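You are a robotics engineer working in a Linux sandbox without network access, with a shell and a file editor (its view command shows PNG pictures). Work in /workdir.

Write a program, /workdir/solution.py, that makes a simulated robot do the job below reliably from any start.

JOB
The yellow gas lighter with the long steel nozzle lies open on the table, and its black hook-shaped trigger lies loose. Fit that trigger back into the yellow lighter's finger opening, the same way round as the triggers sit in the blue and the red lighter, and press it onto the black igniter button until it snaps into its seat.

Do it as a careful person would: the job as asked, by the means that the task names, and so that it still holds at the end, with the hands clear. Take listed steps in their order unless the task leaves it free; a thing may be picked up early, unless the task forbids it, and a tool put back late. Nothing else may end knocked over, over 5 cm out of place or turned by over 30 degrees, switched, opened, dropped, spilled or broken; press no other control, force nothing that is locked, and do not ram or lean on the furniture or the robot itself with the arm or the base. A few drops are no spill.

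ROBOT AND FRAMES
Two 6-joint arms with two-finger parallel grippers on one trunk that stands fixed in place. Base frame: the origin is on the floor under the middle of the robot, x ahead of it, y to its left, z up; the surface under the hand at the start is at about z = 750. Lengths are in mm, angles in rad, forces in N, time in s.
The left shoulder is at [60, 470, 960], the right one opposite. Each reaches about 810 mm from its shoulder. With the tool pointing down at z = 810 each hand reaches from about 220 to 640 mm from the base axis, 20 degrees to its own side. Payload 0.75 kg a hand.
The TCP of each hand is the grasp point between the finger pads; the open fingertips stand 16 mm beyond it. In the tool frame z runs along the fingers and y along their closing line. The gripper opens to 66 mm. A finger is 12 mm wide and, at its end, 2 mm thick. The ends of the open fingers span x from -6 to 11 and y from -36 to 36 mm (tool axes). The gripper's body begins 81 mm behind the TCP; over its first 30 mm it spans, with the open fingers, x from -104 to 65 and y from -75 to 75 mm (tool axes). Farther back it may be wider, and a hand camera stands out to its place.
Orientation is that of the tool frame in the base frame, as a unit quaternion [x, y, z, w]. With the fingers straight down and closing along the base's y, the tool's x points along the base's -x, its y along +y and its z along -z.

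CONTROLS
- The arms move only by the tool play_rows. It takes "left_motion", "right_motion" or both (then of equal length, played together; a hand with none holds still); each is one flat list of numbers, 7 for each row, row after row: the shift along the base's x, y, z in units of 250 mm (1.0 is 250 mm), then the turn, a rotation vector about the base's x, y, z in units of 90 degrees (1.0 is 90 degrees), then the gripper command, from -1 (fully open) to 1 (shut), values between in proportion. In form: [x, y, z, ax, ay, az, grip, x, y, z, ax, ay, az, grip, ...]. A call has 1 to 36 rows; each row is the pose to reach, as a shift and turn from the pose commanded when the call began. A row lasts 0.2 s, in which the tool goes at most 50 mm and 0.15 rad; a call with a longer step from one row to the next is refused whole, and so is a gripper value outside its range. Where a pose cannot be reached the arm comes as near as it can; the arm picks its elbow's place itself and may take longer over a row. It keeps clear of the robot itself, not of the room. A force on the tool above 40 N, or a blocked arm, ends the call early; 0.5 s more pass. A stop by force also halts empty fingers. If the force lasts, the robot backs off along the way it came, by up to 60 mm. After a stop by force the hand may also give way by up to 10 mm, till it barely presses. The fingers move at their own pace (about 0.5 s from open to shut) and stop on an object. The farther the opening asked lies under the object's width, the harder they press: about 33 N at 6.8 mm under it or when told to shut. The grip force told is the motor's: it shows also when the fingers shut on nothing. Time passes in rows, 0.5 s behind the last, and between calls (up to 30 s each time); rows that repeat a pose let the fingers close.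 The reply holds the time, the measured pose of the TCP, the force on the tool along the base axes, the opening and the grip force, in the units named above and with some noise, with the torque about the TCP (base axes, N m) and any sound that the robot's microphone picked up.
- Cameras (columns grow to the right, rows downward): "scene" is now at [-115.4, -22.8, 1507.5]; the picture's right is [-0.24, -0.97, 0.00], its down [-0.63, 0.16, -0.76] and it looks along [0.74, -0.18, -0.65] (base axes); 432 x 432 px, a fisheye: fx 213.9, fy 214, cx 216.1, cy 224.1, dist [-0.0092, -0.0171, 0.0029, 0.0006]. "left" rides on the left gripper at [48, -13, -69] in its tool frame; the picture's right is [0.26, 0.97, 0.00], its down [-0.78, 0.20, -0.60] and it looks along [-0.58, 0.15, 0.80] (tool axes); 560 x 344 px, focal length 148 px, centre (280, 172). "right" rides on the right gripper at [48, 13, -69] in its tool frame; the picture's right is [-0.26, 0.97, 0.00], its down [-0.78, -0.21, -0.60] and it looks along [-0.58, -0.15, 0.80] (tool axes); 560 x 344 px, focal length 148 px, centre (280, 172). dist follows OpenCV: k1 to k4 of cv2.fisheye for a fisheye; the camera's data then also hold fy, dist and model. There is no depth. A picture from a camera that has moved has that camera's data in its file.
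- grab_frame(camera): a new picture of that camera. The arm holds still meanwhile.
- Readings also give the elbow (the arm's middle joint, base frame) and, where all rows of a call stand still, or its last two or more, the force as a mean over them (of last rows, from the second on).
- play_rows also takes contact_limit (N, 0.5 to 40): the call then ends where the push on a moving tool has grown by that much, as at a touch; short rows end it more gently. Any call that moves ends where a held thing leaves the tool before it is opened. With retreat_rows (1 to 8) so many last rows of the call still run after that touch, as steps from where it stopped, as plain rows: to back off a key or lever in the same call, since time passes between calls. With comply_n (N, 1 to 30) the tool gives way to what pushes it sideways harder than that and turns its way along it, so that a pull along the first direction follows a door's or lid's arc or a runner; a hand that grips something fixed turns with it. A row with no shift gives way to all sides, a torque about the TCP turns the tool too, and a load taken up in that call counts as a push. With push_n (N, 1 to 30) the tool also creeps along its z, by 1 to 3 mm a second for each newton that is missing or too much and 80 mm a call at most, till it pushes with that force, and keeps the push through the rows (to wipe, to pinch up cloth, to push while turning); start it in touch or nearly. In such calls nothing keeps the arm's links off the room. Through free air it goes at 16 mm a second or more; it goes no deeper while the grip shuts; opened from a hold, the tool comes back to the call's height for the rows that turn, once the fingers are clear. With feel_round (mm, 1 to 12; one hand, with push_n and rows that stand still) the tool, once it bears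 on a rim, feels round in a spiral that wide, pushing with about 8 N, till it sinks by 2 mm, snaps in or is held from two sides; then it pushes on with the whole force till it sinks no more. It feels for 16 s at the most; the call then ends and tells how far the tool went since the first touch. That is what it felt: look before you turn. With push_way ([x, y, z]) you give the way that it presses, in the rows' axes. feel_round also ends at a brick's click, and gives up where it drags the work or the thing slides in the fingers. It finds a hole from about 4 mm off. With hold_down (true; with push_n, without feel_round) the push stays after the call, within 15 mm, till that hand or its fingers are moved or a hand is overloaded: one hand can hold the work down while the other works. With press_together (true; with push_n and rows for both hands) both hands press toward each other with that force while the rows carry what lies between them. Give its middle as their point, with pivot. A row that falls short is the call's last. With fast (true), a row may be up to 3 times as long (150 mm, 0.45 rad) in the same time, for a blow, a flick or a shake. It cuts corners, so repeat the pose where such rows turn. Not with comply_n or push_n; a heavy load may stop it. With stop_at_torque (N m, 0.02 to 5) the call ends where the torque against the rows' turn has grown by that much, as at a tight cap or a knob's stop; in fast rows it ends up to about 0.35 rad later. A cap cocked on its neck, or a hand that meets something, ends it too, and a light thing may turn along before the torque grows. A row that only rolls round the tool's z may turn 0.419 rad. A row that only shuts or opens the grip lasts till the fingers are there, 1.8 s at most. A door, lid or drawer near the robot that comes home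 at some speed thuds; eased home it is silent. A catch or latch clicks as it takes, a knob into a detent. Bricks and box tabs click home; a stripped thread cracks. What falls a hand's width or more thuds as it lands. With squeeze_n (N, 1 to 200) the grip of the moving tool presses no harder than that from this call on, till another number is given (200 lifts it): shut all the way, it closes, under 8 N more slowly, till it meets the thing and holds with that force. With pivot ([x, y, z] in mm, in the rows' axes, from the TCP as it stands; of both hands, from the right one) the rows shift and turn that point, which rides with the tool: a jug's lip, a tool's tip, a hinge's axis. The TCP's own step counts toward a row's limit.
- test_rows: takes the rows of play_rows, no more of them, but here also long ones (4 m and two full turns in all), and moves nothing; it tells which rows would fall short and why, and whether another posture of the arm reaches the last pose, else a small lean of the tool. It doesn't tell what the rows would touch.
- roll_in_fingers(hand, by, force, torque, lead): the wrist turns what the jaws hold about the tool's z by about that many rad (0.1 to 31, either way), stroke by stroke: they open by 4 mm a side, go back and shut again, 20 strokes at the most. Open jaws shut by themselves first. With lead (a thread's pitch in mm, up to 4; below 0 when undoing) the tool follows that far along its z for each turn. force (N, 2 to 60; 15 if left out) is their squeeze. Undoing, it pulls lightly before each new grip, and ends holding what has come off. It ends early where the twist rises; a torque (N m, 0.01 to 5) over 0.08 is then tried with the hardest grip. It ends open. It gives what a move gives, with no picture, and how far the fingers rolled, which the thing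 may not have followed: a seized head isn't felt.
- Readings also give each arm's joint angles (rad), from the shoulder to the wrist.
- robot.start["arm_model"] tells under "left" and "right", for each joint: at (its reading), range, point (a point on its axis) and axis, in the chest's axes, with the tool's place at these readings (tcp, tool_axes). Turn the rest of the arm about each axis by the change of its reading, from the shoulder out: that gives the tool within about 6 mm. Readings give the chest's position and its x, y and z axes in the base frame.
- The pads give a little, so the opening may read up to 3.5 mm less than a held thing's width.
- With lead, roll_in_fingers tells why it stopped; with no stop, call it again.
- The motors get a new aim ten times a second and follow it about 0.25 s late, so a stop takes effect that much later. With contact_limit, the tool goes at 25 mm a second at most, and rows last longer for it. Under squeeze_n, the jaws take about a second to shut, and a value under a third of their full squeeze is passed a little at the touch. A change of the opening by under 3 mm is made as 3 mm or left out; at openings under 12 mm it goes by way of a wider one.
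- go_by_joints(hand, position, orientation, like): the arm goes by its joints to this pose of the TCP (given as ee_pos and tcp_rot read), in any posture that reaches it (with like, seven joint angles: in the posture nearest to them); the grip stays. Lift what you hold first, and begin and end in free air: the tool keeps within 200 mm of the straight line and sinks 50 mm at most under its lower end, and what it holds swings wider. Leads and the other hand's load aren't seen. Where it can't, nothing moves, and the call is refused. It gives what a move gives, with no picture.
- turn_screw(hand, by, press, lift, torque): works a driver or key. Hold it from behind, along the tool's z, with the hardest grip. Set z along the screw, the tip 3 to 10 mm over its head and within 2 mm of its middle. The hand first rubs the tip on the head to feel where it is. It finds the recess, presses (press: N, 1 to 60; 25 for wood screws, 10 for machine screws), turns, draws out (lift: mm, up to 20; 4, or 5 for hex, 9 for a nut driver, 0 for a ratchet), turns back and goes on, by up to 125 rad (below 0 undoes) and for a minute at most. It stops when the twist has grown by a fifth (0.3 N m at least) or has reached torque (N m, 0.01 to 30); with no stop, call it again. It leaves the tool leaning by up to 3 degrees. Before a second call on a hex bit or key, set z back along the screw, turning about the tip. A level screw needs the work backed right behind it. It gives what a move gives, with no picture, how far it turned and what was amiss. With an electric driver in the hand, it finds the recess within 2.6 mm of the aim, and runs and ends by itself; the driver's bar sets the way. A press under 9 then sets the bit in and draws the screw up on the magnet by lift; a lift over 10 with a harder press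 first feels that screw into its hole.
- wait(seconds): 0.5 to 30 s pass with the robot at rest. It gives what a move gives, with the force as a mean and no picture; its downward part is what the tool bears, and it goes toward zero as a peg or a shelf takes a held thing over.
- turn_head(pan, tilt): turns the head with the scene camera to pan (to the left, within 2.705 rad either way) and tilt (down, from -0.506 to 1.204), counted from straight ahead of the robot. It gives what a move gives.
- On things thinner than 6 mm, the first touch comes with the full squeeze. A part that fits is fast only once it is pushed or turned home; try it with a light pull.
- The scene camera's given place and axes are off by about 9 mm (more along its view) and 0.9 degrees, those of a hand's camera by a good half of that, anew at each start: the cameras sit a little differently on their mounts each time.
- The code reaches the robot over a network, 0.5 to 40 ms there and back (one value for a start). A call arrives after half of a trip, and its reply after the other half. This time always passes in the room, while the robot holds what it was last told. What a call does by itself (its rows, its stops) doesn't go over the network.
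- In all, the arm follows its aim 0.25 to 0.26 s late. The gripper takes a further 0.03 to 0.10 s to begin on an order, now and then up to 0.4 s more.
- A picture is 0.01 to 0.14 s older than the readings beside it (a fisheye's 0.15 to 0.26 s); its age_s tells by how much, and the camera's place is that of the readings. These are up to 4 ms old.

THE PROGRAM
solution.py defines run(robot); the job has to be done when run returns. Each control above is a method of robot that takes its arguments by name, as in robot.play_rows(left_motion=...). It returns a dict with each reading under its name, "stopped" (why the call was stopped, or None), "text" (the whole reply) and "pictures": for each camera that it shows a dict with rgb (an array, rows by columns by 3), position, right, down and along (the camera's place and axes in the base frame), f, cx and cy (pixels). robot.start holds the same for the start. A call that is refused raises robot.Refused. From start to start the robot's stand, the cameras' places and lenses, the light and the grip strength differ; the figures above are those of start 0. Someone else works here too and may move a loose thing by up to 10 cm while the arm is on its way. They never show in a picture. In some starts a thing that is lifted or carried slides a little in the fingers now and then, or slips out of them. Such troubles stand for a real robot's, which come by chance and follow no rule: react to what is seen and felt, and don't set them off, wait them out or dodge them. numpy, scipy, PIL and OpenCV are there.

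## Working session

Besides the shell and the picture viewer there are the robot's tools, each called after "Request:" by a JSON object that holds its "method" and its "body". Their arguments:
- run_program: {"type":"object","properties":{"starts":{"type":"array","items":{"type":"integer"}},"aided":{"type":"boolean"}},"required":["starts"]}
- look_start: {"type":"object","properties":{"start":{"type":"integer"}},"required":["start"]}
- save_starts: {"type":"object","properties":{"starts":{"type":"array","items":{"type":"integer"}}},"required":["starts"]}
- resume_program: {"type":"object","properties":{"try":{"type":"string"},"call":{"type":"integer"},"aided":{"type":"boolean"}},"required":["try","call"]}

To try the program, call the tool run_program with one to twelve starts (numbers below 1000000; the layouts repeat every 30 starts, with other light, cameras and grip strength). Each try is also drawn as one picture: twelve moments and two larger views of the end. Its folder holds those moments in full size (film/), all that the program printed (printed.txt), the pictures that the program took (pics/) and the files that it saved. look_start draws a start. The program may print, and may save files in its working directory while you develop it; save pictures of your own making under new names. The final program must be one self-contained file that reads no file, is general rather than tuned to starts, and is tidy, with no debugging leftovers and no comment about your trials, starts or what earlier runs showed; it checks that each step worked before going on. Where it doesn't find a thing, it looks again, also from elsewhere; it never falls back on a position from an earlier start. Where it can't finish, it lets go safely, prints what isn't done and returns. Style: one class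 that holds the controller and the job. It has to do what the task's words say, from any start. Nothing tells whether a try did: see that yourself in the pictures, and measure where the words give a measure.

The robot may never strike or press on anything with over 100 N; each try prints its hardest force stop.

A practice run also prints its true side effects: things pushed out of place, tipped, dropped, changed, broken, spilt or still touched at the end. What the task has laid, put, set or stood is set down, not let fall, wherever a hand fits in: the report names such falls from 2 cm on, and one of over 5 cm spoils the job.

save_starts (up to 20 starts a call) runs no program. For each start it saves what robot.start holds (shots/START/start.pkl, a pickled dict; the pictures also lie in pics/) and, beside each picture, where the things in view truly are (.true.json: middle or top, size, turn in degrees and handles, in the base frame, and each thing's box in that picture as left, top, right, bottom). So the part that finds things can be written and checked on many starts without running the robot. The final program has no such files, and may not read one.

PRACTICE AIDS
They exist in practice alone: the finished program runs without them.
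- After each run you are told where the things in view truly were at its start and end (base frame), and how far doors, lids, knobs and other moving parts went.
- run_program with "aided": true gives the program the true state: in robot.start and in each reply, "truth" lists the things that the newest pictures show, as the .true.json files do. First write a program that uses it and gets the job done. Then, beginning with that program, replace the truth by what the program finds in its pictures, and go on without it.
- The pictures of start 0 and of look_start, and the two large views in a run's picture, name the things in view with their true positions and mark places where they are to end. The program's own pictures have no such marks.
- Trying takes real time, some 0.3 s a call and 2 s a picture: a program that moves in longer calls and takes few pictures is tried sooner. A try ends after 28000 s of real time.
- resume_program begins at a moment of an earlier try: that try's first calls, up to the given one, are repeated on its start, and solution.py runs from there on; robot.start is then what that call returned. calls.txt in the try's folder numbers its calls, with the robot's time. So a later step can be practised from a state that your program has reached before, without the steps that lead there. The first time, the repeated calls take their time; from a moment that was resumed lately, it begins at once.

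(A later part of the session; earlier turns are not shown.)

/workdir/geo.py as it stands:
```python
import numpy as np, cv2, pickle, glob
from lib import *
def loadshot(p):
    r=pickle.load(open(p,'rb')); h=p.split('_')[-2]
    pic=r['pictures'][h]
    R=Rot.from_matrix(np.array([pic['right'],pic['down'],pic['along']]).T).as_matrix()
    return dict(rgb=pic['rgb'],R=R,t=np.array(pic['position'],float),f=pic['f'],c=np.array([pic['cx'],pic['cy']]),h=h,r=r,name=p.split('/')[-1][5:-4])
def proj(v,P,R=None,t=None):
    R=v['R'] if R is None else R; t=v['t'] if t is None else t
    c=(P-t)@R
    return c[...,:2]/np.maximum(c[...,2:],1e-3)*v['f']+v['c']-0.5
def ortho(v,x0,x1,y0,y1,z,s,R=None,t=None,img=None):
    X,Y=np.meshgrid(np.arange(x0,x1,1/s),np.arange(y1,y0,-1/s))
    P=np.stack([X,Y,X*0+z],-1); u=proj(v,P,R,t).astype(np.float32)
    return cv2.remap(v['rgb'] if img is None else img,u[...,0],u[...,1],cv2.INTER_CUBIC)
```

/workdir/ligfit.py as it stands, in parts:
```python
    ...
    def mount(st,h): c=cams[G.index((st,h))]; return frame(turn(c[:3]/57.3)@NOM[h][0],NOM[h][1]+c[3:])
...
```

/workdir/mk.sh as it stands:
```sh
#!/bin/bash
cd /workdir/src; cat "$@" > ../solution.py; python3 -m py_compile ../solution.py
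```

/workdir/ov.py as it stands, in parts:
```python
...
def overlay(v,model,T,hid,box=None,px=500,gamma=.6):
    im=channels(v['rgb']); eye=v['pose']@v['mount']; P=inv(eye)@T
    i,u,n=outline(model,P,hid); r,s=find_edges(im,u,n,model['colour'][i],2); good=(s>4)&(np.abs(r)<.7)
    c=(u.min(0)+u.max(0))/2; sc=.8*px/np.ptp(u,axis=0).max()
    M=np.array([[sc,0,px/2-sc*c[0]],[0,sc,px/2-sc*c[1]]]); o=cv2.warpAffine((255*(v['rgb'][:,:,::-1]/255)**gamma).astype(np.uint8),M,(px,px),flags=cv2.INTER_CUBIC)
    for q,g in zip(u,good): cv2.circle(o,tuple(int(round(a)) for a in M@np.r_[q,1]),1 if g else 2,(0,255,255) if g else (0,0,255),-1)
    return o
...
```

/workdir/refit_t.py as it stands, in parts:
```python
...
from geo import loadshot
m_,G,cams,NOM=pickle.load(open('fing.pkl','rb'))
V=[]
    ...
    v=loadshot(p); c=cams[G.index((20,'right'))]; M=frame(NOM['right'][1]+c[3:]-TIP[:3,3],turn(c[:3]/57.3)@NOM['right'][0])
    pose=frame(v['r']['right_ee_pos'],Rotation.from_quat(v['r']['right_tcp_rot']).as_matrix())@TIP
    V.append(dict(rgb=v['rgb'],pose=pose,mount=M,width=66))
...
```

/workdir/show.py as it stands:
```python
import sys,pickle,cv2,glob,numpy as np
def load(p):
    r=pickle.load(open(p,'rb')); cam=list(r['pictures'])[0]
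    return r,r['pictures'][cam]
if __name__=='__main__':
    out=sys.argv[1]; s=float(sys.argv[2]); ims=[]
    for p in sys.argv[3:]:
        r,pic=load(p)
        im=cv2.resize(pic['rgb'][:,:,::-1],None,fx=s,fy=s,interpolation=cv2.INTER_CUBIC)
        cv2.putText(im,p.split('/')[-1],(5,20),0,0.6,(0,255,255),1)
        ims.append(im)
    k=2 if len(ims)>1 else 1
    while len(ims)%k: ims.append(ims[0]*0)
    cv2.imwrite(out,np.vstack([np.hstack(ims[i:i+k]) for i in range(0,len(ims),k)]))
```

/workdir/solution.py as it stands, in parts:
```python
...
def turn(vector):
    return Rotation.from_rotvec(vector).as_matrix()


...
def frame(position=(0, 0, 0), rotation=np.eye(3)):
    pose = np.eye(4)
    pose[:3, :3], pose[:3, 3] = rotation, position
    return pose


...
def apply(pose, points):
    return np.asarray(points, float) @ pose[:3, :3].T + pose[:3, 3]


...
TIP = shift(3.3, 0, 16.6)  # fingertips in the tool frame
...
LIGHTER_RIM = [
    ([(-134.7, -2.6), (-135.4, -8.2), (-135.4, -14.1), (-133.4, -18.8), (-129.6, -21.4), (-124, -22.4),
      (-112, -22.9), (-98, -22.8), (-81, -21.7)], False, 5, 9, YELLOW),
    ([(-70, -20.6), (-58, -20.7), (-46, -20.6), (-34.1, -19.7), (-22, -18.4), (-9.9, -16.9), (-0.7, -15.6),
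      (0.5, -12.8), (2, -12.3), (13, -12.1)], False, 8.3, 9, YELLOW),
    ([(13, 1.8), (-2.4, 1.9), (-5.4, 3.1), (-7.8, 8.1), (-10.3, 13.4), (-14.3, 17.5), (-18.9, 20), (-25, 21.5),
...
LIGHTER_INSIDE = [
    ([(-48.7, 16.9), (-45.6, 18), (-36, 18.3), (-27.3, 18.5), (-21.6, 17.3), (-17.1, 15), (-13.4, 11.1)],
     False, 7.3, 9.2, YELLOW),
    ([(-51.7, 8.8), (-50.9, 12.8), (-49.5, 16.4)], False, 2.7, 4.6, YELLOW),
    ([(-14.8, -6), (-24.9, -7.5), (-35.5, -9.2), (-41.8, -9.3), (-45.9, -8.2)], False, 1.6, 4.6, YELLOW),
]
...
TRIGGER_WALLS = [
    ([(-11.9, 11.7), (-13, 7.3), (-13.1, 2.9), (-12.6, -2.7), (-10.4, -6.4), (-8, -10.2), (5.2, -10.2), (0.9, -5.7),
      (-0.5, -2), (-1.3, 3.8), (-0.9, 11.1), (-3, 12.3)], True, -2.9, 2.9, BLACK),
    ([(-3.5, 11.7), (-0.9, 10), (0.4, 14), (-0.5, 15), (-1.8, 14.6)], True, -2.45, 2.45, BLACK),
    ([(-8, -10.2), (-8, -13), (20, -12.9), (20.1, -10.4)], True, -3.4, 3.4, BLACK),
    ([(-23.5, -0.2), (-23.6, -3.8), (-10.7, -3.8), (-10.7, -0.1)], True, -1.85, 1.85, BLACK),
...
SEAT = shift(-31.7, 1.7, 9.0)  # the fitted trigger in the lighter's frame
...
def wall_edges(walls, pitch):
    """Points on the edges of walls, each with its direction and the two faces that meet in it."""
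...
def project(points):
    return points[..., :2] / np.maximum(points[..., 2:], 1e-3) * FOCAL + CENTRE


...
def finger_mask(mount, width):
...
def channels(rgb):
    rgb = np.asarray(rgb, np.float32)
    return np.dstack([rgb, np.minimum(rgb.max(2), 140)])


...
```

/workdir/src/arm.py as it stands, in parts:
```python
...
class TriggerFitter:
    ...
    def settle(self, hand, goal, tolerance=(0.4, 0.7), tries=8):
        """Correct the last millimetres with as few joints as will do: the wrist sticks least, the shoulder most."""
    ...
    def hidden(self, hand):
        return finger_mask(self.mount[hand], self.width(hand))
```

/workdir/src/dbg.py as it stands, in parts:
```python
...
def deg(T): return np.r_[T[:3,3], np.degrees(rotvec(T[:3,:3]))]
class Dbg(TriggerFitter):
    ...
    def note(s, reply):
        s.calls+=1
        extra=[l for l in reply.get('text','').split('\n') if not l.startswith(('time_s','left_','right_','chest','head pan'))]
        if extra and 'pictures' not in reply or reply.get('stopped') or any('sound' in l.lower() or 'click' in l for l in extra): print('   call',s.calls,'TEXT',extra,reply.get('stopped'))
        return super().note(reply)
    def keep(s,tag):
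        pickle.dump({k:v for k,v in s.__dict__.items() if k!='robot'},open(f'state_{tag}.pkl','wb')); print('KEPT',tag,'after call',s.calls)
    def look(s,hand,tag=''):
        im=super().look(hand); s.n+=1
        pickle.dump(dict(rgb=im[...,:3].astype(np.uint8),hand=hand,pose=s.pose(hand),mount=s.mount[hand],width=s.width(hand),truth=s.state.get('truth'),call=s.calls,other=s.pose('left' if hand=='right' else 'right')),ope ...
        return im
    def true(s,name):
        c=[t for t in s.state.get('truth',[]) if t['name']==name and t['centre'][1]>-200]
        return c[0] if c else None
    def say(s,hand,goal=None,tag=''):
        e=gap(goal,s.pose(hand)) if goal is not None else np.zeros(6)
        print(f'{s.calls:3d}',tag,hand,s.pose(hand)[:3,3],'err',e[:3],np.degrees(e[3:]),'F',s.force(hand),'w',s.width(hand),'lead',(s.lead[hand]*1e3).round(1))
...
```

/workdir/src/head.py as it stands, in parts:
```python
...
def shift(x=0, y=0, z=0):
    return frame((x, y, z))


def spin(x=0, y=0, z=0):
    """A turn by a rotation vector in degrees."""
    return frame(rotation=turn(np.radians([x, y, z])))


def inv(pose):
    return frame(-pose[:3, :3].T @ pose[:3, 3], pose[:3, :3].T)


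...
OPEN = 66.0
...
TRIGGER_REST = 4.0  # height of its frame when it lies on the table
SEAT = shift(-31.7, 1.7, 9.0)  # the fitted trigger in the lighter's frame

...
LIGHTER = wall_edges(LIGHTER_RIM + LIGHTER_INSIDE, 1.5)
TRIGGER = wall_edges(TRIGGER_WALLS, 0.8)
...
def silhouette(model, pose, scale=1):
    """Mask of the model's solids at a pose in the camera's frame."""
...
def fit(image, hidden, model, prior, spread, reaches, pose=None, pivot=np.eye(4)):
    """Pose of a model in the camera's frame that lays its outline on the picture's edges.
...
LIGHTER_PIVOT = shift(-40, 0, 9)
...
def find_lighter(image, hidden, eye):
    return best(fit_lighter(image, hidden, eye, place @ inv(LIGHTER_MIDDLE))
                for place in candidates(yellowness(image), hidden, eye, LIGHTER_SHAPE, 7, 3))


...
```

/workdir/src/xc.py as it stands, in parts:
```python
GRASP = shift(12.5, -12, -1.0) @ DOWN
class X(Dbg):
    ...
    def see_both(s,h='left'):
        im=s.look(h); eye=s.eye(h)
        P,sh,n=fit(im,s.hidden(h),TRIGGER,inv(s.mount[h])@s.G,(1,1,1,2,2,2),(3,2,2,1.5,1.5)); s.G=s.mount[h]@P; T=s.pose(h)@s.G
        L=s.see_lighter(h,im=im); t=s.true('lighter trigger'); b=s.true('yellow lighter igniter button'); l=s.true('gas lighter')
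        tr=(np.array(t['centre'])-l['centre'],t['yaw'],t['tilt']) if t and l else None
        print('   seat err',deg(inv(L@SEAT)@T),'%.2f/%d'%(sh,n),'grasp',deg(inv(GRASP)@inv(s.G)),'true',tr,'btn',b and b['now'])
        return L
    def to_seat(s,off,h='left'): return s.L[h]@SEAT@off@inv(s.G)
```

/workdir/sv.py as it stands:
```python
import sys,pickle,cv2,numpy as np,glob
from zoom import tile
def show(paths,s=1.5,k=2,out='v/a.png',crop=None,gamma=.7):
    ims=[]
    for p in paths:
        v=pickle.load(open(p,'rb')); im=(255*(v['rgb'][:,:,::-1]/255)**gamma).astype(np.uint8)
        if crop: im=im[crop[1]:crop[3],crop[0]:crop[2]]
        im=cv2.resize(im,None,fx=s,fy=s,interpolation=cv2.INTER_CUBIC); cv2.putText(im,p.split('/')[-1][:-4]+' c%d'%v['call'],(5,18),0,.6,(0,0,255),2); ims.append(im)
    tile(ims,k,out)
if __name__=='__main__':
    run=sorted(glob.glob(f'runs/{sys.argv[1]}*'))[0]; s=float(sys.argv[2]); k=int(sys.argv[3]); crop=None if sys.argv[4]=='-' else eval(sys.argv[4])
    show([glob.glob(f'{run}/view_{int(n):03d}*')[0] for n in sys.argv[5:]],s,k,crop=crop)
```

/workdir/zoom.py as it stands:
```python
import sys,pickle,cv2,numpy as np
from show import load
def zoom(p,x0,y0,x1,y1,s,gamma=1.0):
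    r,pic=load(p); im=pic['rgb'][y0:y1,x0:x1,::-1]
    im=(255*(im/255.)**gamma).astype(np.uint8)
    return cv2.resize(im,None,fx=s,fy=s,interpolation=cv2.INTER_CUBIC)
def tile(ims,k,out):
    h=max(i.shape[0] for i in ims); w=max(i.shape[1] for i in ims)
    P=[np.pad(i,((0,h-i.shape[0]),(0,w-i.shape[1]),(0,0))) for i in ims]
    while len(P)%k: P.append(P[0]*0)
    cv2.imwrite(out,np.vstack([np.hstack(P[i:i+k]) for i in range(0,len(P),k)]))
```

```bash
cd /workdir; cut -c1-170 runs/010_start0/printed.txt | sed -n 1,34p; ls runs/010_start0; rm -f v/a.png; python3 sv.py 010 3 3 "(200,20,370,190)" 13 14 15 16 17 18
```

```text
   searched
   lighter left [329.69 110.13 759.57   2.19  -2.07  -1.32] ([331.0, 105.0, 757.0], 0.0, 0)
   trigger [384.92  19.27 749.08   1.79  -1.79  10.76] in hand [  -4.57   13.95 -105.8     1.31    1.87   10.42] ([385.0, 13.0, 754.0], -90.0, 0)
   trigger [387.    18.92 751.18   3.12  -1.95  10.87] in hand [  0.49   5.11 -35.87   0.84  -0.04   0.4 ] ([385.0, 13.0, 754.0], -90.0, 0)
  8 up20 True left [401.03   8.39 769.61] err [ 0.04 -0.02 -0.41] [0.2  0.02 0.04] F [-17.1  25.6   2.2] w 22.4 lead [ 1.2 12.6 -1.2 -0.4  0.5  0.7]
   trigger [387.56  19.05 751.81   3.27  -1.44  10.58] in hand [  0.67   0.02 -19.13  -0.02  -0.51  -0.34] ([385.0, 13.0, 754.0], -90.0, 0)
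 15 up10 True left [401.83   9.7  761.18] err [-0.04  0.67  0.66] [ 0.06 -1.2  -0.17] F [-6.7  9.4  0.4] w 22.4 lead [-0.7  6.5 -1.5  3.6  1.8  1. ]
   trigger [387.68  18.64 751.93   2.49  -0.7   10.66] in hand [  0.1    0.99 -10.52  -0.53  -2.     0.17] ([385.0, 13.0, 754.0], -90.0, 0)
 18 up4 True left [402.45   8.89 754.52] err [ 0.28 -0.15 -0.1 ] [-0.81 -0.88  0.11] F [  7.8 -11.4   1.3] w 22.4 lead [-0.3  7.4  2.4 -1.2 -0.5  0.6]
   trigger [387.59  18.76 752.64   2.41  -0.71  10.6 ] in hand [-0.32 -0.36 -3.18  0.86 -0.7  -0.21] ([385.0, 13.0, 754.0], -90.0, 0)
 20 up0 True left [402.08   9.61 751.21] err [-0.02  0.29 -0.14] [-0.71 -0.96 -0.18] F [ 14.8 -20.2   4. ] w 22.1 lead [-0.2  8.7  1.2  0.1 -0.5 -0.6]
   trigger [388.06  18.4  752.51   2.36  -0.68  10.72] in hand [ 0.38  0.71  0.04  0.84 -0.86  0.26] ([385.0, 13.0, 754.0], -90.0, 0)
width 1.9
 22  left [402.17  10.08 751.11] err [0. 0. 0.] [0. 0. 0.] F [-3.6  2.9  1.4] w 1.9 lead [-0.2  8.7  1.2  0.1 -0.5 -0.6]
   trigger [387.85  20.28 752.89   1.94  -1.28   9.12] in hand [ 0.02 -0.4   0.69  0.11 -0.3  -1.21] ([385.0, 15.0, 754.0], -91.0, 1)
 24  left [401.37  10.83 774.13] err [0. 0. 0.] [0. 0. 0.] F [ 1.8 -2.6 -8. ] w 1.9 lead [  0.5 -19.   -1.2   0.4   1.4  -4.6]
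   trigger [387.05  21.03 775.94   2.09  -1.06   9.21] in hand [ 0.03 -0.42  0.64  0.03 -0.18 -1.35] ([384.0, 15.0, 777.0], -91.0, 1)
   lighter left [333.7  110.86 749.87   4.32   1.93  -0.45] ([331.0, 105.0, 757.0], 0.0, 0)
   seat err [ 0.52 -0.25 39.8  -3.9  -4.02 -0.4 ] 0.88/112 grasp [ 0.02 -0.45  1.05 -1.   -0.45 -1.15] true (array([-30.,  -2.,  44.]), -102.0, 1) btn -0.0
 29 up18 True left [317.    98.15 774.08] err [-0.23 -0.22 -0.43] [ 0.16  0.29 -0.08] F [-9.7 12.7  2.4] w 1.9 lead [-1.3 15.2 -1.2  0.4  0.5  5. ]
   lighter left [334.44 110.27 749.01   5.2    1.84  -0.83] ([331.0, 105.0, 757.0], 0.0, 0)
   seat err [ 1.25  0.83 17.86  1.03  0.42  0.34] 0.88/113 grasp [ 0.21 -0.7   0.03  0.76 -0.46 -1.07] true (array([-30.,   0.,  21.]), -102.0, 6) btn -0.0
 38 up12 False left [318.23  96.19 767.8 ] err [ 0.74 -1.53 -0.66] [-0.33 -0.41 -0.13] F [ 0.5 -0.5  1.2] w 1.9 lead [ 0.4  6.5 -0.9 -1.2 -0.5  3.4]
   lighter left [334.39 110.25 749.14   4.91   1.66  -0.75] ([331.0, 105.0, 757.0], 0.0, 0)
   seat err [ 2.92 -1.53 11.23  0.72 -0.08  0.01] 0.83/107 grasp [ 0.26 -0.83 -0.24  1.52 -0.63 -0.88] true (array([-28.,  -2.,  15.]), -102.0, 4) btn -0.0
 47 up12 False left [314.87  99.27 767.37] err [-2.49  1.64 -1.49] [1.41 0.83 0.12] F [-7.   9.5 -0.3] w 1.9 lead [  0.3   5.4 -12.    0.4   1.8  -5.7]
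   lighter left [334.23 110.61 748.25   5.34   2.16  -0.65] ([331.0, 105.0, 757.0], 0.0, 0)
   seat err [-0.37  1.44 11.01  1.2   0.92  0.07] 0.84/109 grasp [ 0.4  -0.93 -0.82  1.74 -1.2  -0.82] true (array([-31.,   1.,  15.]), -102.0, 5) btn -0.0
KEPT hover after call 48
 52 up8 False left [315.53  97.79 764.11] err [ 0.42 -0.27 -0.58] [ 0.18  0.33 -0.02] F [ 2.9 -3.7  2.4] w 1.9 lead [ 0.5  6.3 -0.4 -1.2 -0.9  2. ]
   lighter left [334.29 110.69 748.56   5.44   1.89  -0.61] ([331.0, 105.0, 757.0], 0.0, 0)
   seat err [ 0.53 -0.31  7.13 -0.21  1.34 -0.01] 0.84/107 grasp [ 0.47 -1.   -1.2   1.46 -1.94 -0.71] true (array([-31.,   0.,  11.]), -102.0, 4) btn -0.0
 57 up5 False left [314.5   98.29 762.22] err [-0.45  0.01 -0.05] [-0.19  1.45  0.02] F [-3.6  5.5  1.1] w 1.9 lead [ 0.4  5.6 -1.1 -3.4 -5.4  6. ]
   lighter left [334.28 110.25 748.39   5.67   1.82  -0.9 ] ([331.0, 105.0, 757.0], 0.0, 0)
calls.txt
film
film.png
pics
plays.pkl
printed.txt
solution.py
state_hover.pkl
view_001_left.pkl
view_002_left.pkl
view_003_left.pkl
view_004_left.pkl
view_005_left.pkl
view_006_left.pkl
view_007_left.pkl
view_008_left.pkl
view_009_left.pkl
view_010_left.pkl
view_011_left.pkl
view_012_left.pkl
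view_013_left.pkl
view_014_left.pkl
view_015_left.pkl
view_016_left.pkl
view_017_left.pkl
view_018_left.pkl
```

View /workdir/v/a.png

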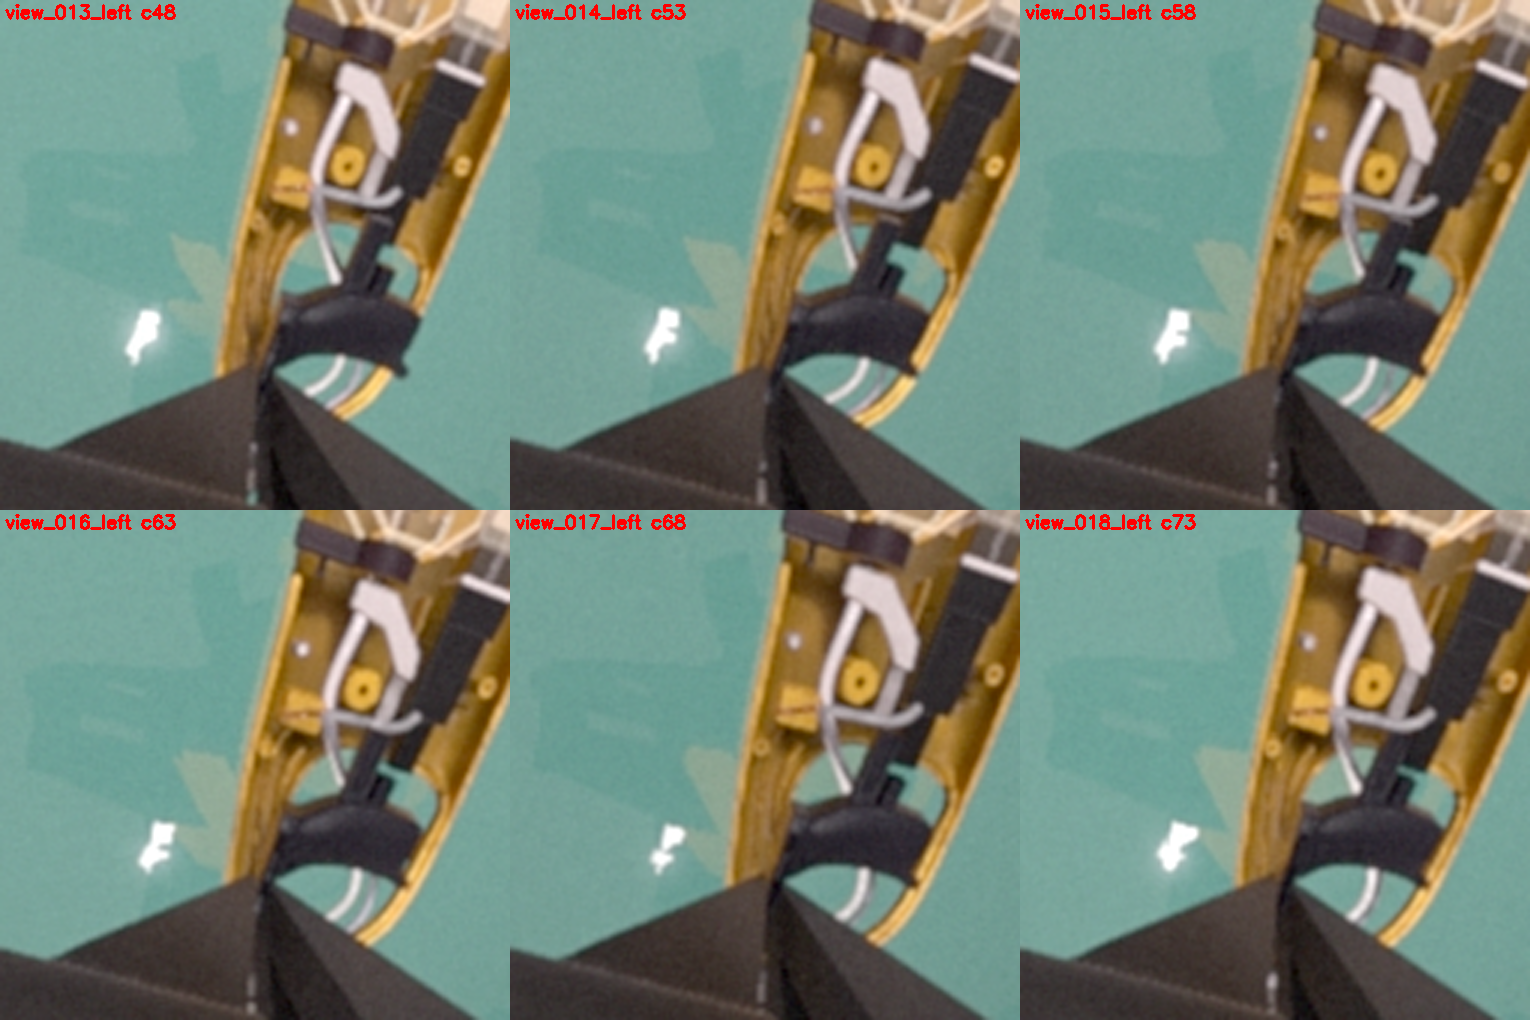

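```bash
cd /workdir/src && cat >> xc.py <<'E'
    def see_lighter(s,h,im=None):
        if im is None: im=s.look(h)
        eye=s.eye(h); hid=s.hidden(h)
        if h not in s.L: s.L[h]=find_lighter(im,hid,eye); return s.L[h]
        if getattr(s,'G',None) is not None and h=='left':
            hid=hid|cv2.dilate(silhouette(TRIGGER,inv(s.mount[h])@s.G),np.ones((5,5)))
        P,sh,n=fit(im,hid,LIGHTER,inv(eye)@s.L[h],(6,6,3,.1,.1,5),(10,7,5,4,3,2,2,1.5),pivot=LIGHTER_PIVOT); T=eye@P
        t=s.true('gas lighter'); print('   lighter',h,deg(T),'%.2f/%d'%(sh,n),t and (t['centre'],t['yaw'],t['tilt']))
        s.L[h]=T; return T
    def push(s,h,d,tag='',**o):
        d=np.array(d,float); r=s.note(s.robot.play_rows(**{h+'_motion':[float(x) for k in (.5,1,1,1) for x in np.r_[d*k/250,0,0,0,1-2*s.opening[h]/OPEN]]},**o)); s.say(h,None,f'push{d}{tag}'); return r
E
cat > x3.py <<'E'
def run(robot):
    c=X(robot,'/workdir/runs/010_start0/state_hover.pkl'); h='left'; c.calls=0
    c.L[h]=shift(334,110.6,749)@spin(2.4,-.7,1)
    c.see_both()
    for k in range(7):
        c.push(h,[0,0,-3]); c.see_both()
    for k in range(5):
        c.push(h,[-3,0,0]); c.see_both()
E
../mk.sh head.py arm.py dbg.py xc.py x3.py
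```

```text
(no output)
```

Request:
{"method": "resume_program", "body": {"try": "010_start0", "call": 72, "aided": true}}

```text
start 0: the program ran to its end; ended at 82 s after 25 calls; force stops 0; side effects: lighter trigger is still touched; picture: runs/011_start0/film.png
truly, at the start (base frame, mm): yellow lighter igniter button middle [277.0, 111.0, 759.0], slid to -0.0 (shut 0.0, open 4.0); lighter trigger middle [385.0, 13.0, 754.0], turned -90.0 degrees; ignition wire middle [305.0, 108.0, 761.0]; gas lighter middle [331.0, 105.0, 757.0], turned 0.0 degrees; gas hose middle [298.0, 105.0, 756.0]; yellow lighter gas lever middle [266.0, 101.0, 761.0], slid to -0.0 (shut 0.0, open 4.0); tape roll middle [572.0, 345.0, 763.0], turned -70.0 degrees; lighter cover middle [548.0, 184.0, 755.0], turned 58.0 degrees; small screwdriver middle [575.0, -7.0, 758.0], turned 51.0 degrees; tweezers middle [505.0, 476.0, 754.0], turned -8.0 degrees; lighter cover middle [525.0, -243.0, 764.0], turned 3.0 degrees; lighter trigger middle [548.0, -239.0, 759.0], turned -90.0 degrees; gas lighter middle [581.0, -240.0, 757.0], turned 3.0 degrees; pliers middle [498.0, 562.0, 758.0], turned -22.0 degrees; tape tile middle [635.0, 425.0, 751.0], turned -82.0 degrees; lighter collar middle [640.0, -16.0, 759.0], turned -174.0 degrees
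truly, at the end (base frame, mm): yellow lighter igniter button middle [278.0, 102.0, 759.0], slid to 0.0 (shut 0.0, open 4.0); ignition wire middle [305.0, 100.0, 758.0]; lighter trigger middle [300.0, 98.0, 759.0], turned -100.0 degrees; gas hose middle [299.0, 96.0, 756.0]; gas lighter middle [332.0, 100.0, 757.0], turned 5.0 degrees; yellow lighter gas lever middle [267.0, 90.0, 761.0], slid to -0.0 (shut 0.0, open 4.0); yellow lighter flame lever middle [259.0, 77.0, 759.0], turned to 0.0 degrees (shut -14.0, open 14.0); lighter cover middle [548.0, 184.0, 755.0], turned 58.0 degrees; small screwdriver middle [575.0, -7.0, 758.0], turned 51.0 degrees; lighter cover middle [525.0, -243.0, 764.0], turned 3.0 degrees; lace mat middle [600.0, 100.0, 750.0], its own corners [[476.0, 273.0, 750.0], [476.0, -73.0, 750.0], [724.0, -74.0, 750.0], [724.0, 273.0, 750.0]], 100% lying open; lighter cover middle [535.0, -317.0, 764.0], turned -4.0 degrees; gas lighter middle [581.0, -240.0, 757.0], turned 3.0 degrees; lighter trigger middle [548.0, -239.0, 759.0], turned -90.0 degrees; gas lighter middle [592.0, -320.0, 757.0], turned -4.0 degrees; lighter trigger middle [558.0, -315.0, 759.0], turned -90.0 degrees
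truly, parts that move: yellow lighter igniter button slides from 0 (shut) to 4 (open) mm: -0 at the start, -0 to -0 on the way, 0 at the end; yellow lighter gas lever slides from 0 (shut) to 4 (open) mm: -0 at the start, -0 to -0 on the way, -0 at the end; yellow lighter flame lever turns from -14 (shut) to 14 (open) degrees: 0 at the start, 0 to 0 on the way, 0 at the end
] 0.78/98 grasp [ 0.03 -0.67  0.53  0.25 -2.89 -1.47] true (array([-32.,   0.,   2.]), -101.0, 5) btn -0.0
 14 push[ 0.  0. -3.] left [318.4   92.51 755.48] err [0. 0. 0.] [0. 0. 0.] F [-3.8  5.6 22.7] w 1.9 lead [  0.3   5.4 -12.    0.4   1.8  -5.7]
   lighter left [337.27 104.52 751.32   2.37  -0.44   2.62] 0.95/84 ([334.0, 100.0, 758.0], 4.0, 0)
   seat err [ 0.54  0.62 -2.24 -1.05  2.93 -2.41] 0.76/96 grasp [ 0.06 -0.72  0.6  -0.08 -2.84 -1.26] true (array([-32.,  -1.,   1.]), -101.0, 4) btn -0.0
 16 push[-3.  0.  0.] left [318.6   92.18 755.48] err [0. 0. 0.] [0. 0. 0.] F [ 4.  -2.7 22.5] w 1.9 lead [  0.3   5.4 -12.    0.4   1.8  -5.7]
   lighter left [337.58 104.36 751.47   2.36  -0.41   2.76] 0.97/85 ([334.0, 100.0, 758.0], 4.0, 0)
   seat err [ 0.39  0.52 -2.32 -1.32  2.86 -2.64] 0.76/95 grasp [ 0.01 -0.69  0.75 -0.24 -2.81 -1.34] true (array([-32.,  -1.,   1.]), -101.0, 4) btn -0.0
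 18 push[-3.  0.  0.] left [318.56  92.1  755.47] err [0. 0. 0.] [0. 0. 0.] F [ 8.  -6.1 20.5] w 1.9 lead [  0.3   5.4 -12.    0.4   1.8  -5.7]
   lighter left [337.51 104.3  751.38   2.36  -0.37   2.89] 0.96/85 ([334.0, 100.0, 757.0], 4.0, 0)
   seat err [ 0.38  0.51 -2.22 -1.44  2.52 -2.62] 0.76/95 grasp [ 0.   -0.65  0.87 -0.13 -2.73 -1.42] true (array([-32.,  -1.,   2.]), -101.0, 4) btn -0.0
 20 push[-3.  0.  0.] left [318.26  92.13 755.45] err [0. 0. 0.] [0. 0. 0.] F [11.2 -7.3 17.3] w 1.9 lead [  0.3   5.4 -12.    0.4   1.8  -5.7]
   lighter left [337.46 104.4  751.27   2.36  -0.34   3.01] 0.96/85 ([334.0, 100.0, 757.0], 4.0, 0)
   seat err [ 0.19  0.65 -2.52 -0.96  2.22 -2.5 ] 0.75/95 grasp [ 0.14 -0.86  0.45  0.58 -2.81 -1.31] true (array([-32.,  -1.,   2.]), -101.0, 4) btn -0.0
 22 push[-3.  0.  0.] left [317.9   92.09 755.34] err [0. 0. 0.] [0. 0. 0.] F [12.2 -7.1 18.7] w 1.9 lead [  0.3   5.4 -12.    0.4   1.8  -5.7]
   lighter left [337.28 104.33 751.16   2.35  -0.31   3.04] 0.95/82 ([334.0, 100.0, 757.0], 4.0, 0)
   seat err [ 0.1   0.9  -2.88  0.24  2.08 -2.09] 0.76/96 grasp [ 0.34 -1.18 -0.14  1.89 -2.81 -0.98] true (array([-32.,  -1.,   2.]), -100.0, 4) btn -0.0
 24 push[-3.  0.  0.] left [316.23  92.05 755.34] err [0. 0. 0.] [0. 0. 0.] F [13.9 -8.  17.7] w 1.9 lead [  0.3   5.4 -12.    0.4   1.8  -5.7]
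   lighter left [335.71 104.49 751.1    2.34  -0.29   3.58] 0.97/83 ([332.0, 100.0, 757.0], 5.0, 0)
   seat err [ 0.04  1.05 -3.12  1.02  2.97 -1.96] 0.75/95 grasp [ 0.53 -1.37 -0.78  2.77 -3.84 -0.43] true (array([-32.,  -2.,   2.]), -100.0, 4) btn 0.0
```

```bash
cd /workdir; cut -c1-170 runs/011_start0/printed.txt | sed -n 1,22p; rm -f v/a.png; ls runs/011_start0 | head -20; python3 sv.py 011 4 3 "(210,30,350,170)" 14 16 18 21 24 26
```

```text
   lighter left [334.89 107.67 751.58   2.4   -0.66   0.66] 0.96/79 ([332.0, 104.0, 757.0], 2.0, 0)
   seat err [-0.33  2.52 -1.77  4.64  2.05  0.67] 0.72/92 grasp [ 0.54 -1.38 -1.08  4.17 -0.66 -0.08] true (array([-33.,   1.,   4.]), -101.0, 3) btn -0.0
  2 push[ 0.  0. -3.] left [314.99  98.13 756.76] err [0. 0. 0.] [0. 0. 0.] F [-0.7  2.8  2.7] w 1.9 lead [  0.3   5.4 -12.    0.4   1.8  -5.7]
   lighter left [334.67 107.64 751.65   2.4   -0.62   0.74] 0.94/78 ([332.0, 104.0, 757.0], 2.0, 0)
   seat err [-0.1   2.62 -1.96  6.3   1.46  0.93] 0.73/95 grasp [ 0.65 -1.59 -1.46  5.82 -0.1   0.16] true (array([-33.,   1.,   4.]), -101.0, 3) btn -0.0
  4 push[ 0.  0. -3.] left [315.96  97.04 756.44] err [0. 0. 0.] [0. 0. 0.] F [-0.8  1.3  5.4] w 1.9 lead [  0.3   5.4 -12.    0.4   1.8  -5.7]
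   lighter left [335.52 107.03 751.49   2.39  -0.59   0.68] 0.94/79 ([332.0, 103.0, 757.0], 2.0, 0)
   seat err [ 0.14  2.   -2.89  3.33  2.55  0.38] 0.75/96 grasp [ 0.66 -1.31 -1.75  3.2  -1.46 -0.38] true (array([-32.,   1.,   3.]), -101.0, 3) btn -0.0
  6 push[ 0.  0. -3.] left [316.06  96.84 756.34] err [0. 0. 0.] [0. 0. 0.] F [-3.1  6.3  9. ] w 1.9 lead [  0.3   5.4 -12.    0.4   1.8  -5.7]
   lighter left [335.63 107.07 751.51   2.39  -0.55   0.71] 0.97/84 ([332.0, 103.0, 757.0], 2.0, 0)
   seat err [ 0.13  1.73 -3.07  2.32  3.22  0.21] 0.77/98 grasp [ 0.63 -1.23 -1.7   2.19 -2.18 -0.54] true (array([-32.,   0.,   3.]), -101.0, 3) btn -0.0
  8 push[ 0.  0. -3.] left [316.09  96.11 756.43] err [0. 0. 0.] [0. 0. 0.] F [-6.5  8.9 12.2] w 1.9 lead [  0.3   5.4 -12.    0.4   1.8  -5.7]
   lighter left [335.36 106.63 751.58   2.39  -0.51   0.63] 0.95/81 ([332.0, 103.0, 758.0], 2.0, 0)
   seat err [ 0.35  1.25 -2.5   2.15  2.34 -0.  ] 0.78/101 grasp [ 0.46 -1.07 -0.94  2.14 -1.45 -0.83] true (array([-32.,   0.,   2.]), -101.0, 3) btn -0.0
 10 push[ 0.  0. -3.] left [316.43  95.54 755.42] err [0. 0. 0.] [0. 0. 0.] F [-1.9  4.9 16.4] w 1.9 lead [  0.3   5.4 -12.    0.4   1.8  -5.7]
   lighter left [335.83 106.53 752.12   2.38  -0.47   0.78] 0.95/84 ([332.0, 102.0, 758.0], 2.0, 1)
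   seat err [ 0.08  0.64 -3.    0.21  3.32 -0.85] 0.79/99 grasp [ 0.12 -0.74  0.33  0.43 -2.6  -1.54] true (array([-31.,   0.,   2.]), -101.0, 5) btn -0.0
 12 push[ 0.  0. -3.] left [316.76  95.01 755.32] err [0. 0. 0.] [0. 0. 0.] F [-5.   8.8 21.1] w 1.9 lead [  0.3   5.4 -12.    0.4   1.8  -5.7]
   lighter left [336.01 106.22 751.78   2.38  -0.45   1.24] 0.96/85 ([333.0, 102.0, 758.0], 3.0, 1)
   seat err [ 0.17  0.61 -2.61 -0.07  3.45 -1.24] 0.78/98 grasp [ 0.03 -0.67  0.53  0.25 -2.89 -1.47] true (array([-32.,   0.,   2.]), -101.0, 5) btn -0.0
 14 push[ 0.  0. -3.] left [318.4   92.51 755.48] err [0. 0. 0.] [0. 0. 0.] F [-3.8  5.6 22.7] w 1.9 lead [  0.3   5.4 -12.    0.4   1.8  -5.7]
   lighter left [337.27 104.52 751.32   2.37  -0.44   2.62] 0.95/84 ([334.0, 100.0, 758.0], 4.0, 0)
calls.txt
film
film.png
pics
printed.txt
solution.py
view_014_left.pkl
view_015_left.pkl
view_016_left.pkl
view_017_left.pkl
view_018_left.pkl
view_019_left.pkl
view_020_left.pkl
view_021_left.pkl
view_022_left.pkl
view_023_left.pkl
view_024_left.pkl
view_025_left.pkl
view_026_left.pkl
```

View /workdir/v/a.png

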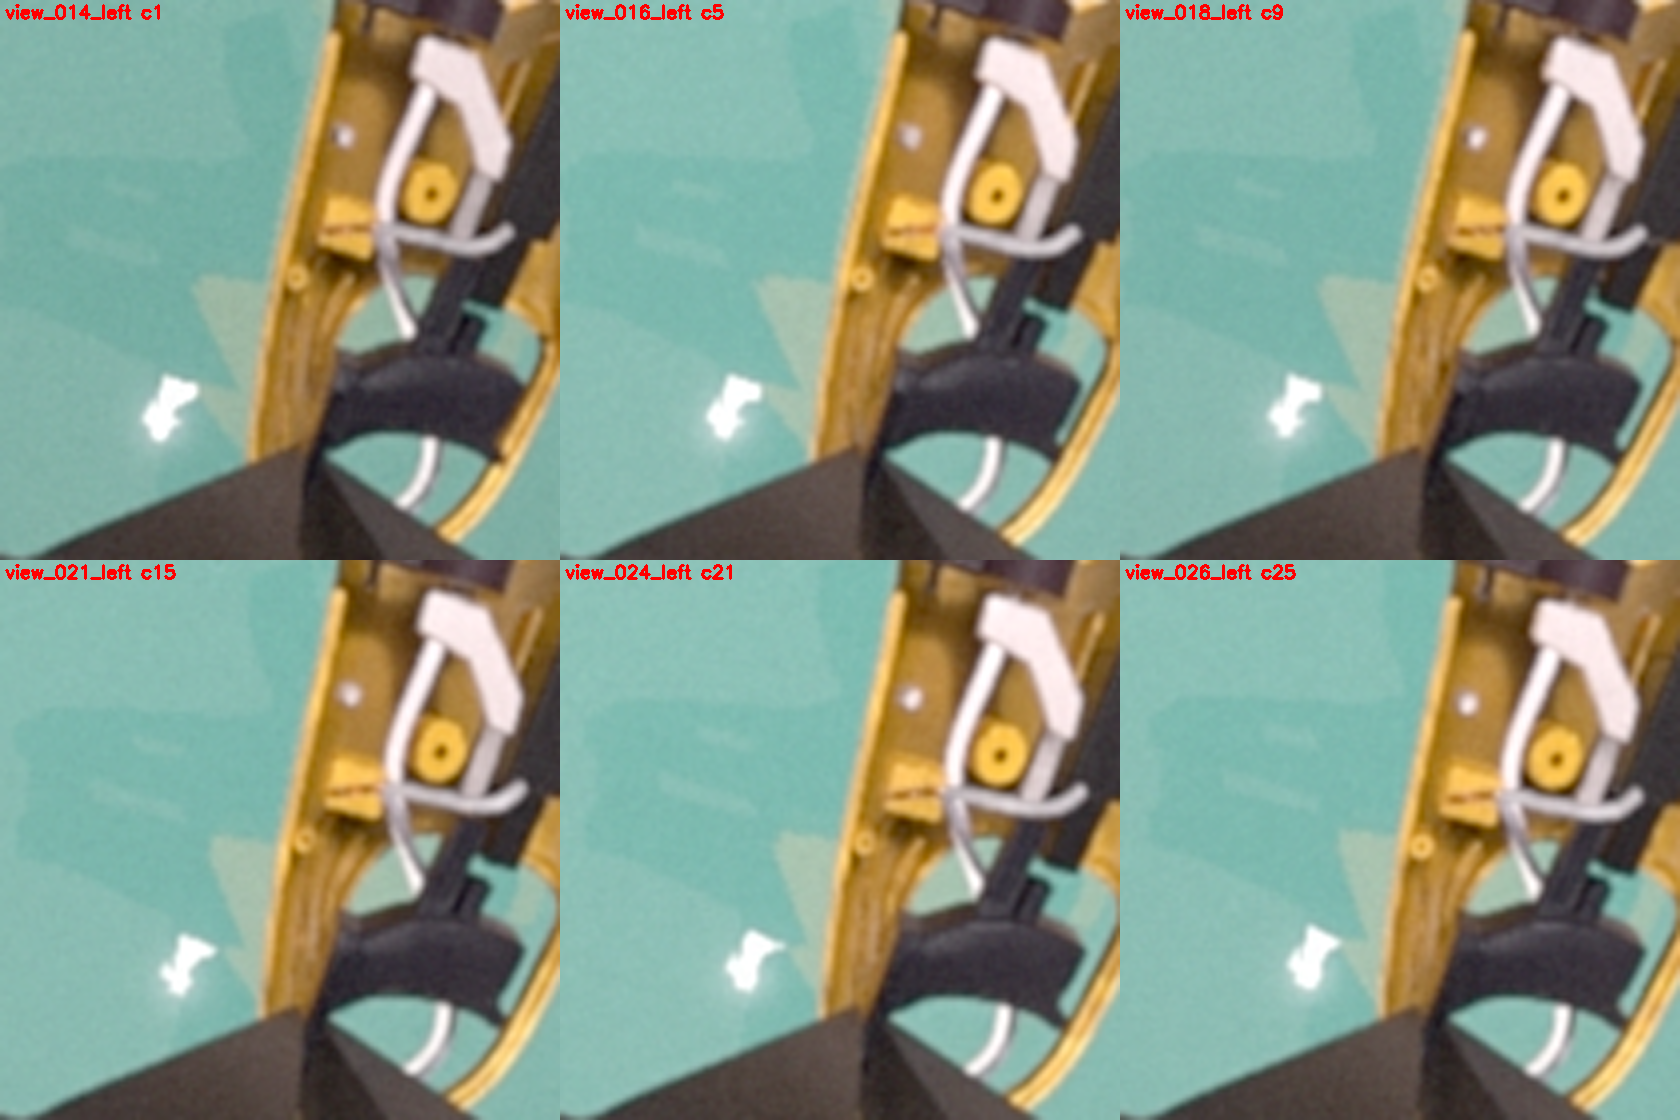

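```bash
cd /workdir; cat > t3.py <<'E'
import pickle,glob
from solution import *
from geo import loadshot
from ov import overlay
from zoom import tile
m_,G,cams,NOM=pickle.load(open('fing.pkl','rb'))
BL=wall_edges([(w[0],False,w[2],w[3],(0,1,-1,0)) for w in LIGHTER_RIM[:3]]+[(LIGHTER_INSIDE[0][0],False,7.3,10.7,(0,1,-1,0))],1.5)
TR=wall_edges([(w[0],True,w[2],w[3],(0,1,0,0)) for w in TRIGGER_WALLS],.8)
ims=[]
for p in sorted(glob.glob('runs/005_start20/shot*right_B*')):
    v=loadshot(p); c=cams[G.index((20,'right'))]; M=frame(NOM['right'][1]+c[3:]-TIP[:3,3],turn(c[:3]/57.3)@NOM['right'][0])
    pose=frame(v['r']['right_ee_pos'],Rotation.from_quat(v['r']['right_tcp_rot']).as_matrix())@TIP
    V=dict(rgb=v['rgb'],pose=pose,mount=M); im=channels(v['rgb']); hid=finger_mask(M,66); eye=pose@M
    P,sh,n=fit(im,hid,BL,inv(eye)@shift(632,-341,750)@spin(z=3),(10,10,5,2,2,4),(20,14,10,7,5,3,2,2,1.5),pivot=LIGHTER_PIVOT)
    h2=hid.copy(); keep=np.zeros_like(hid); cv2.fillPoly(keep,[np.round(project(apply(P,[(-50,-6,11),(-20,-4,11),(-20,17,11),(-50,17,11)]))).astype(np.int32)],1); h2[keep==0]=1
    Q,s2,n2=fit(im,h2,TR,P@SEAT,(3,3,.05,.05,.05,6),(4,3,2,2,1.5,1.5))
    print(p[-18:],deg(eye@P),'%.2f/%d'%(sh,n),deg(inv(P)@Q),'%.2f/%d'%(s2,n2))
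    ims.append(overlay(V,TR,eye@Q,hid,px=450))
tile(ims,3,'v/a.png')
E
rm -f v/a.png; python3 t3.py
```

```text
ot_089_right_B.pkl [ 633.43 -337.45  752.15    2.44   -0.      5.13] 0.81/110 [-33.13   1.94   8.99   0.    -0.     0.46] 1.00/83
ot_090_right_B.pkl [ 632.48 -339.51  753.43    1.45    0.89    4.77] 0.72/86 [-33.08   1.13   9.    -0.    -0.    -3.07] 0.49/41
ot_091_right_B.pkl [ 632.13 -337.53  754.34    3.05   -0.73    5.02] 0.91/137 [-32.81   2.02   8.99   0.    -0.     0.37] 0.97/86
ot_092_right_B.pkl [ 631.07 -338.86  755.03    1.18   -0.54    3.97] 0.69/75 [-33.12   1.91   8.98   0.    -0.    -1.41] 0.43/30
ot_093_right_B.pkl [ 635.69 -339.44  752.66    1.86    1.33    3.66] 0.75/85 [-33.63   1.64   8.99   0.    -0.01  -0.1 ] 0.60/48
ot_094_right_B.pkl [ 636.87 -336.37  751.47    2.86   -0.28    4.24] 0.86/129 [-33.09   1.83   8.99  -0.    -0.     0.05] 0.98/86
ot_095_right_B.pkl [ 636.71 -338.65  752.36    2.81    1.43    3.75] 0.71/88 [-33.45   0.94   8.99   0.    -0.    -2.9 ] 0.44/36
ot_096_right_B.pkl [ 635.62 -335.33  750.79    4.19    0.67    4.22] 0.90/171 [-33.1    1.91   8.99   0.    -0.    -0.09] 0.99/86
ot_097_right_B.pkl [ 636.91 -337.41  752.65    3.63   -1.3     2.94] 0.66/92 [-33.54   1.53   8.98  -0.    -0.     0.57] 0.83/68
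```

View /workdir/v/a.png

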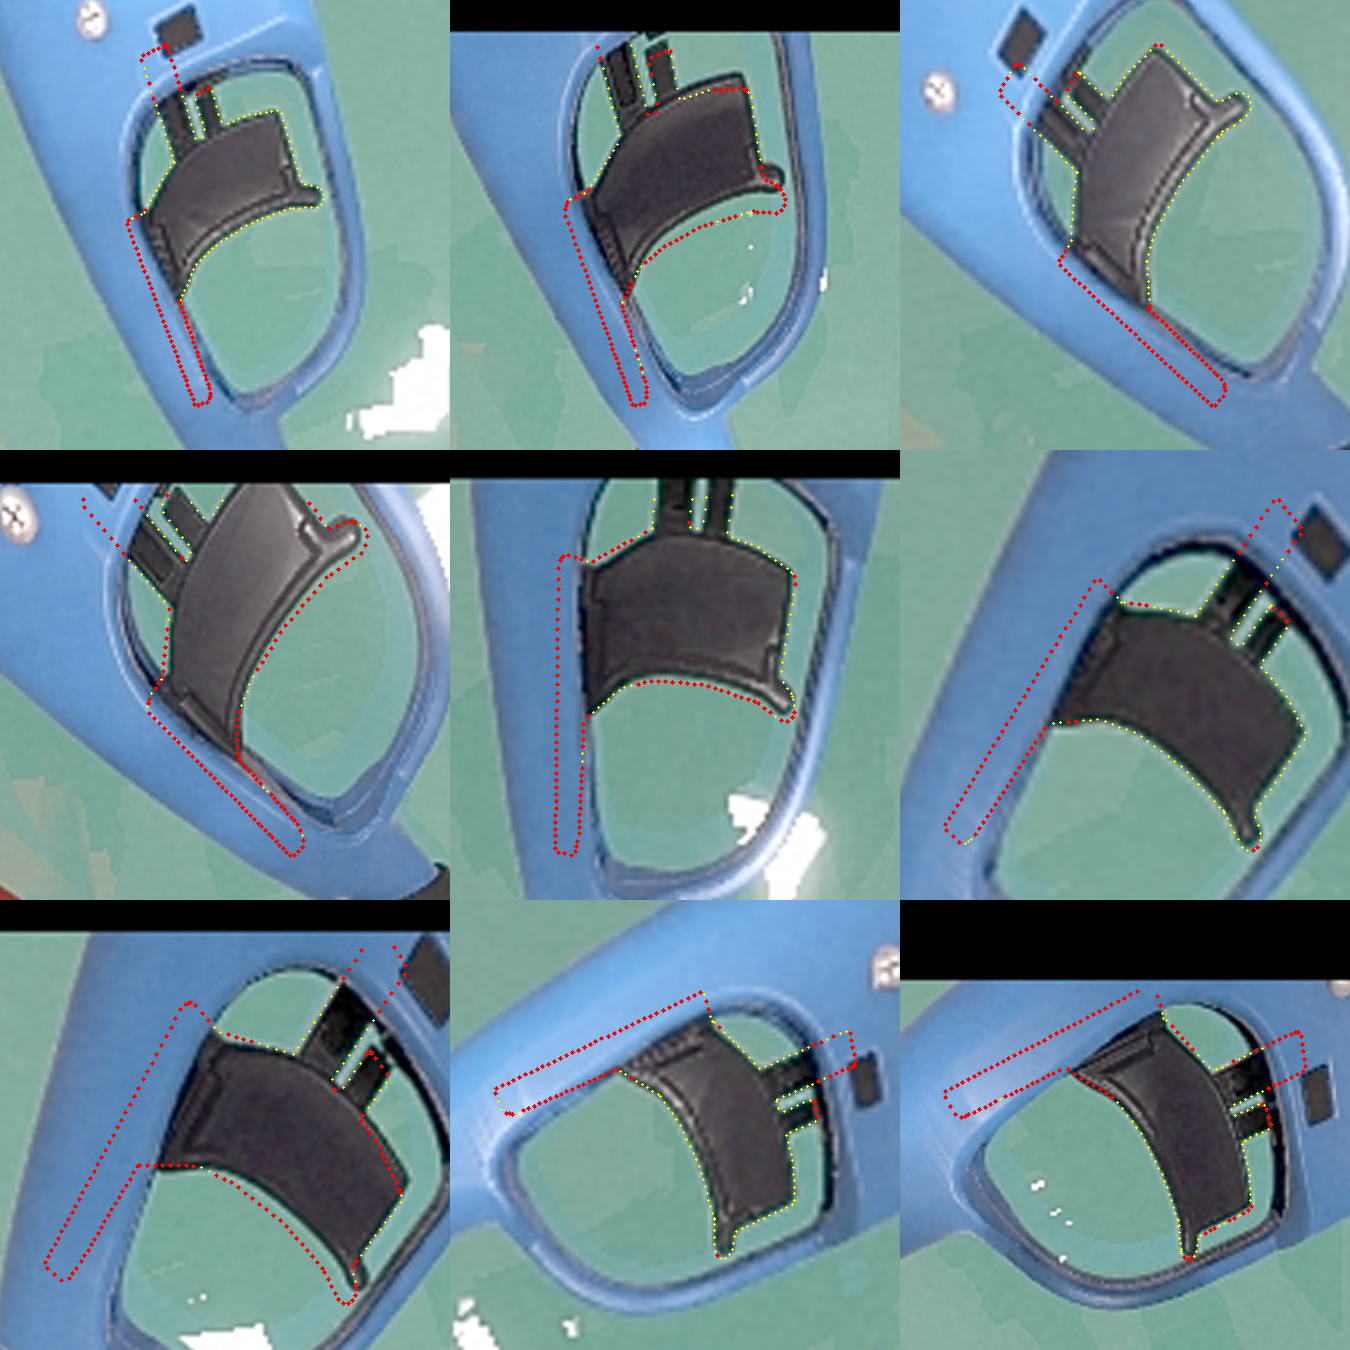

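```bash
cd /workdir/src && sed -i 's/SEAT = shift(-31.7, 1.7, 9.0)/SEAT = shift(-33.05, 1.9, 9.0)/' head.py && sed -i 's/(6,6,3,.1,.1,5)/(6,6,.05,.05,.05,5)/; s/(1,1,1,2,2,2),(3,2,2,1.5,1.5)/(1,1,.1,2,1,2),(3,2,2,1.5,1.5)/' xc.py && cat > x3.py <<'E'
def run(robot):
    c=X(robot,'/workdir/runs/010_start0/state_hover.pkl'); h='left'; c.calls=0
    c.L[h]=shift(334,110.6,748)@spin(2.4,-.7,-.5); c.G=inv(GRASP@shift(.03,-.42,.64)@spin(0,-.2,-1.35))
    c.see_both()
    for up in (11,8,5,3,1,0,-1):
        g=c.to_seat(shift(0,0,up)); ok=c.settle(h,g,tries=4); c.say(h,g,f'up{up} {ok}'); c.see_both()
    c.keep('down')
    for k in range(5):
        c.push(h,[0,0,-3]); c.see_both()
E
../mk.sh head.py arm.py dbg.py xc.py x3.py
```

```text
(no output)
```

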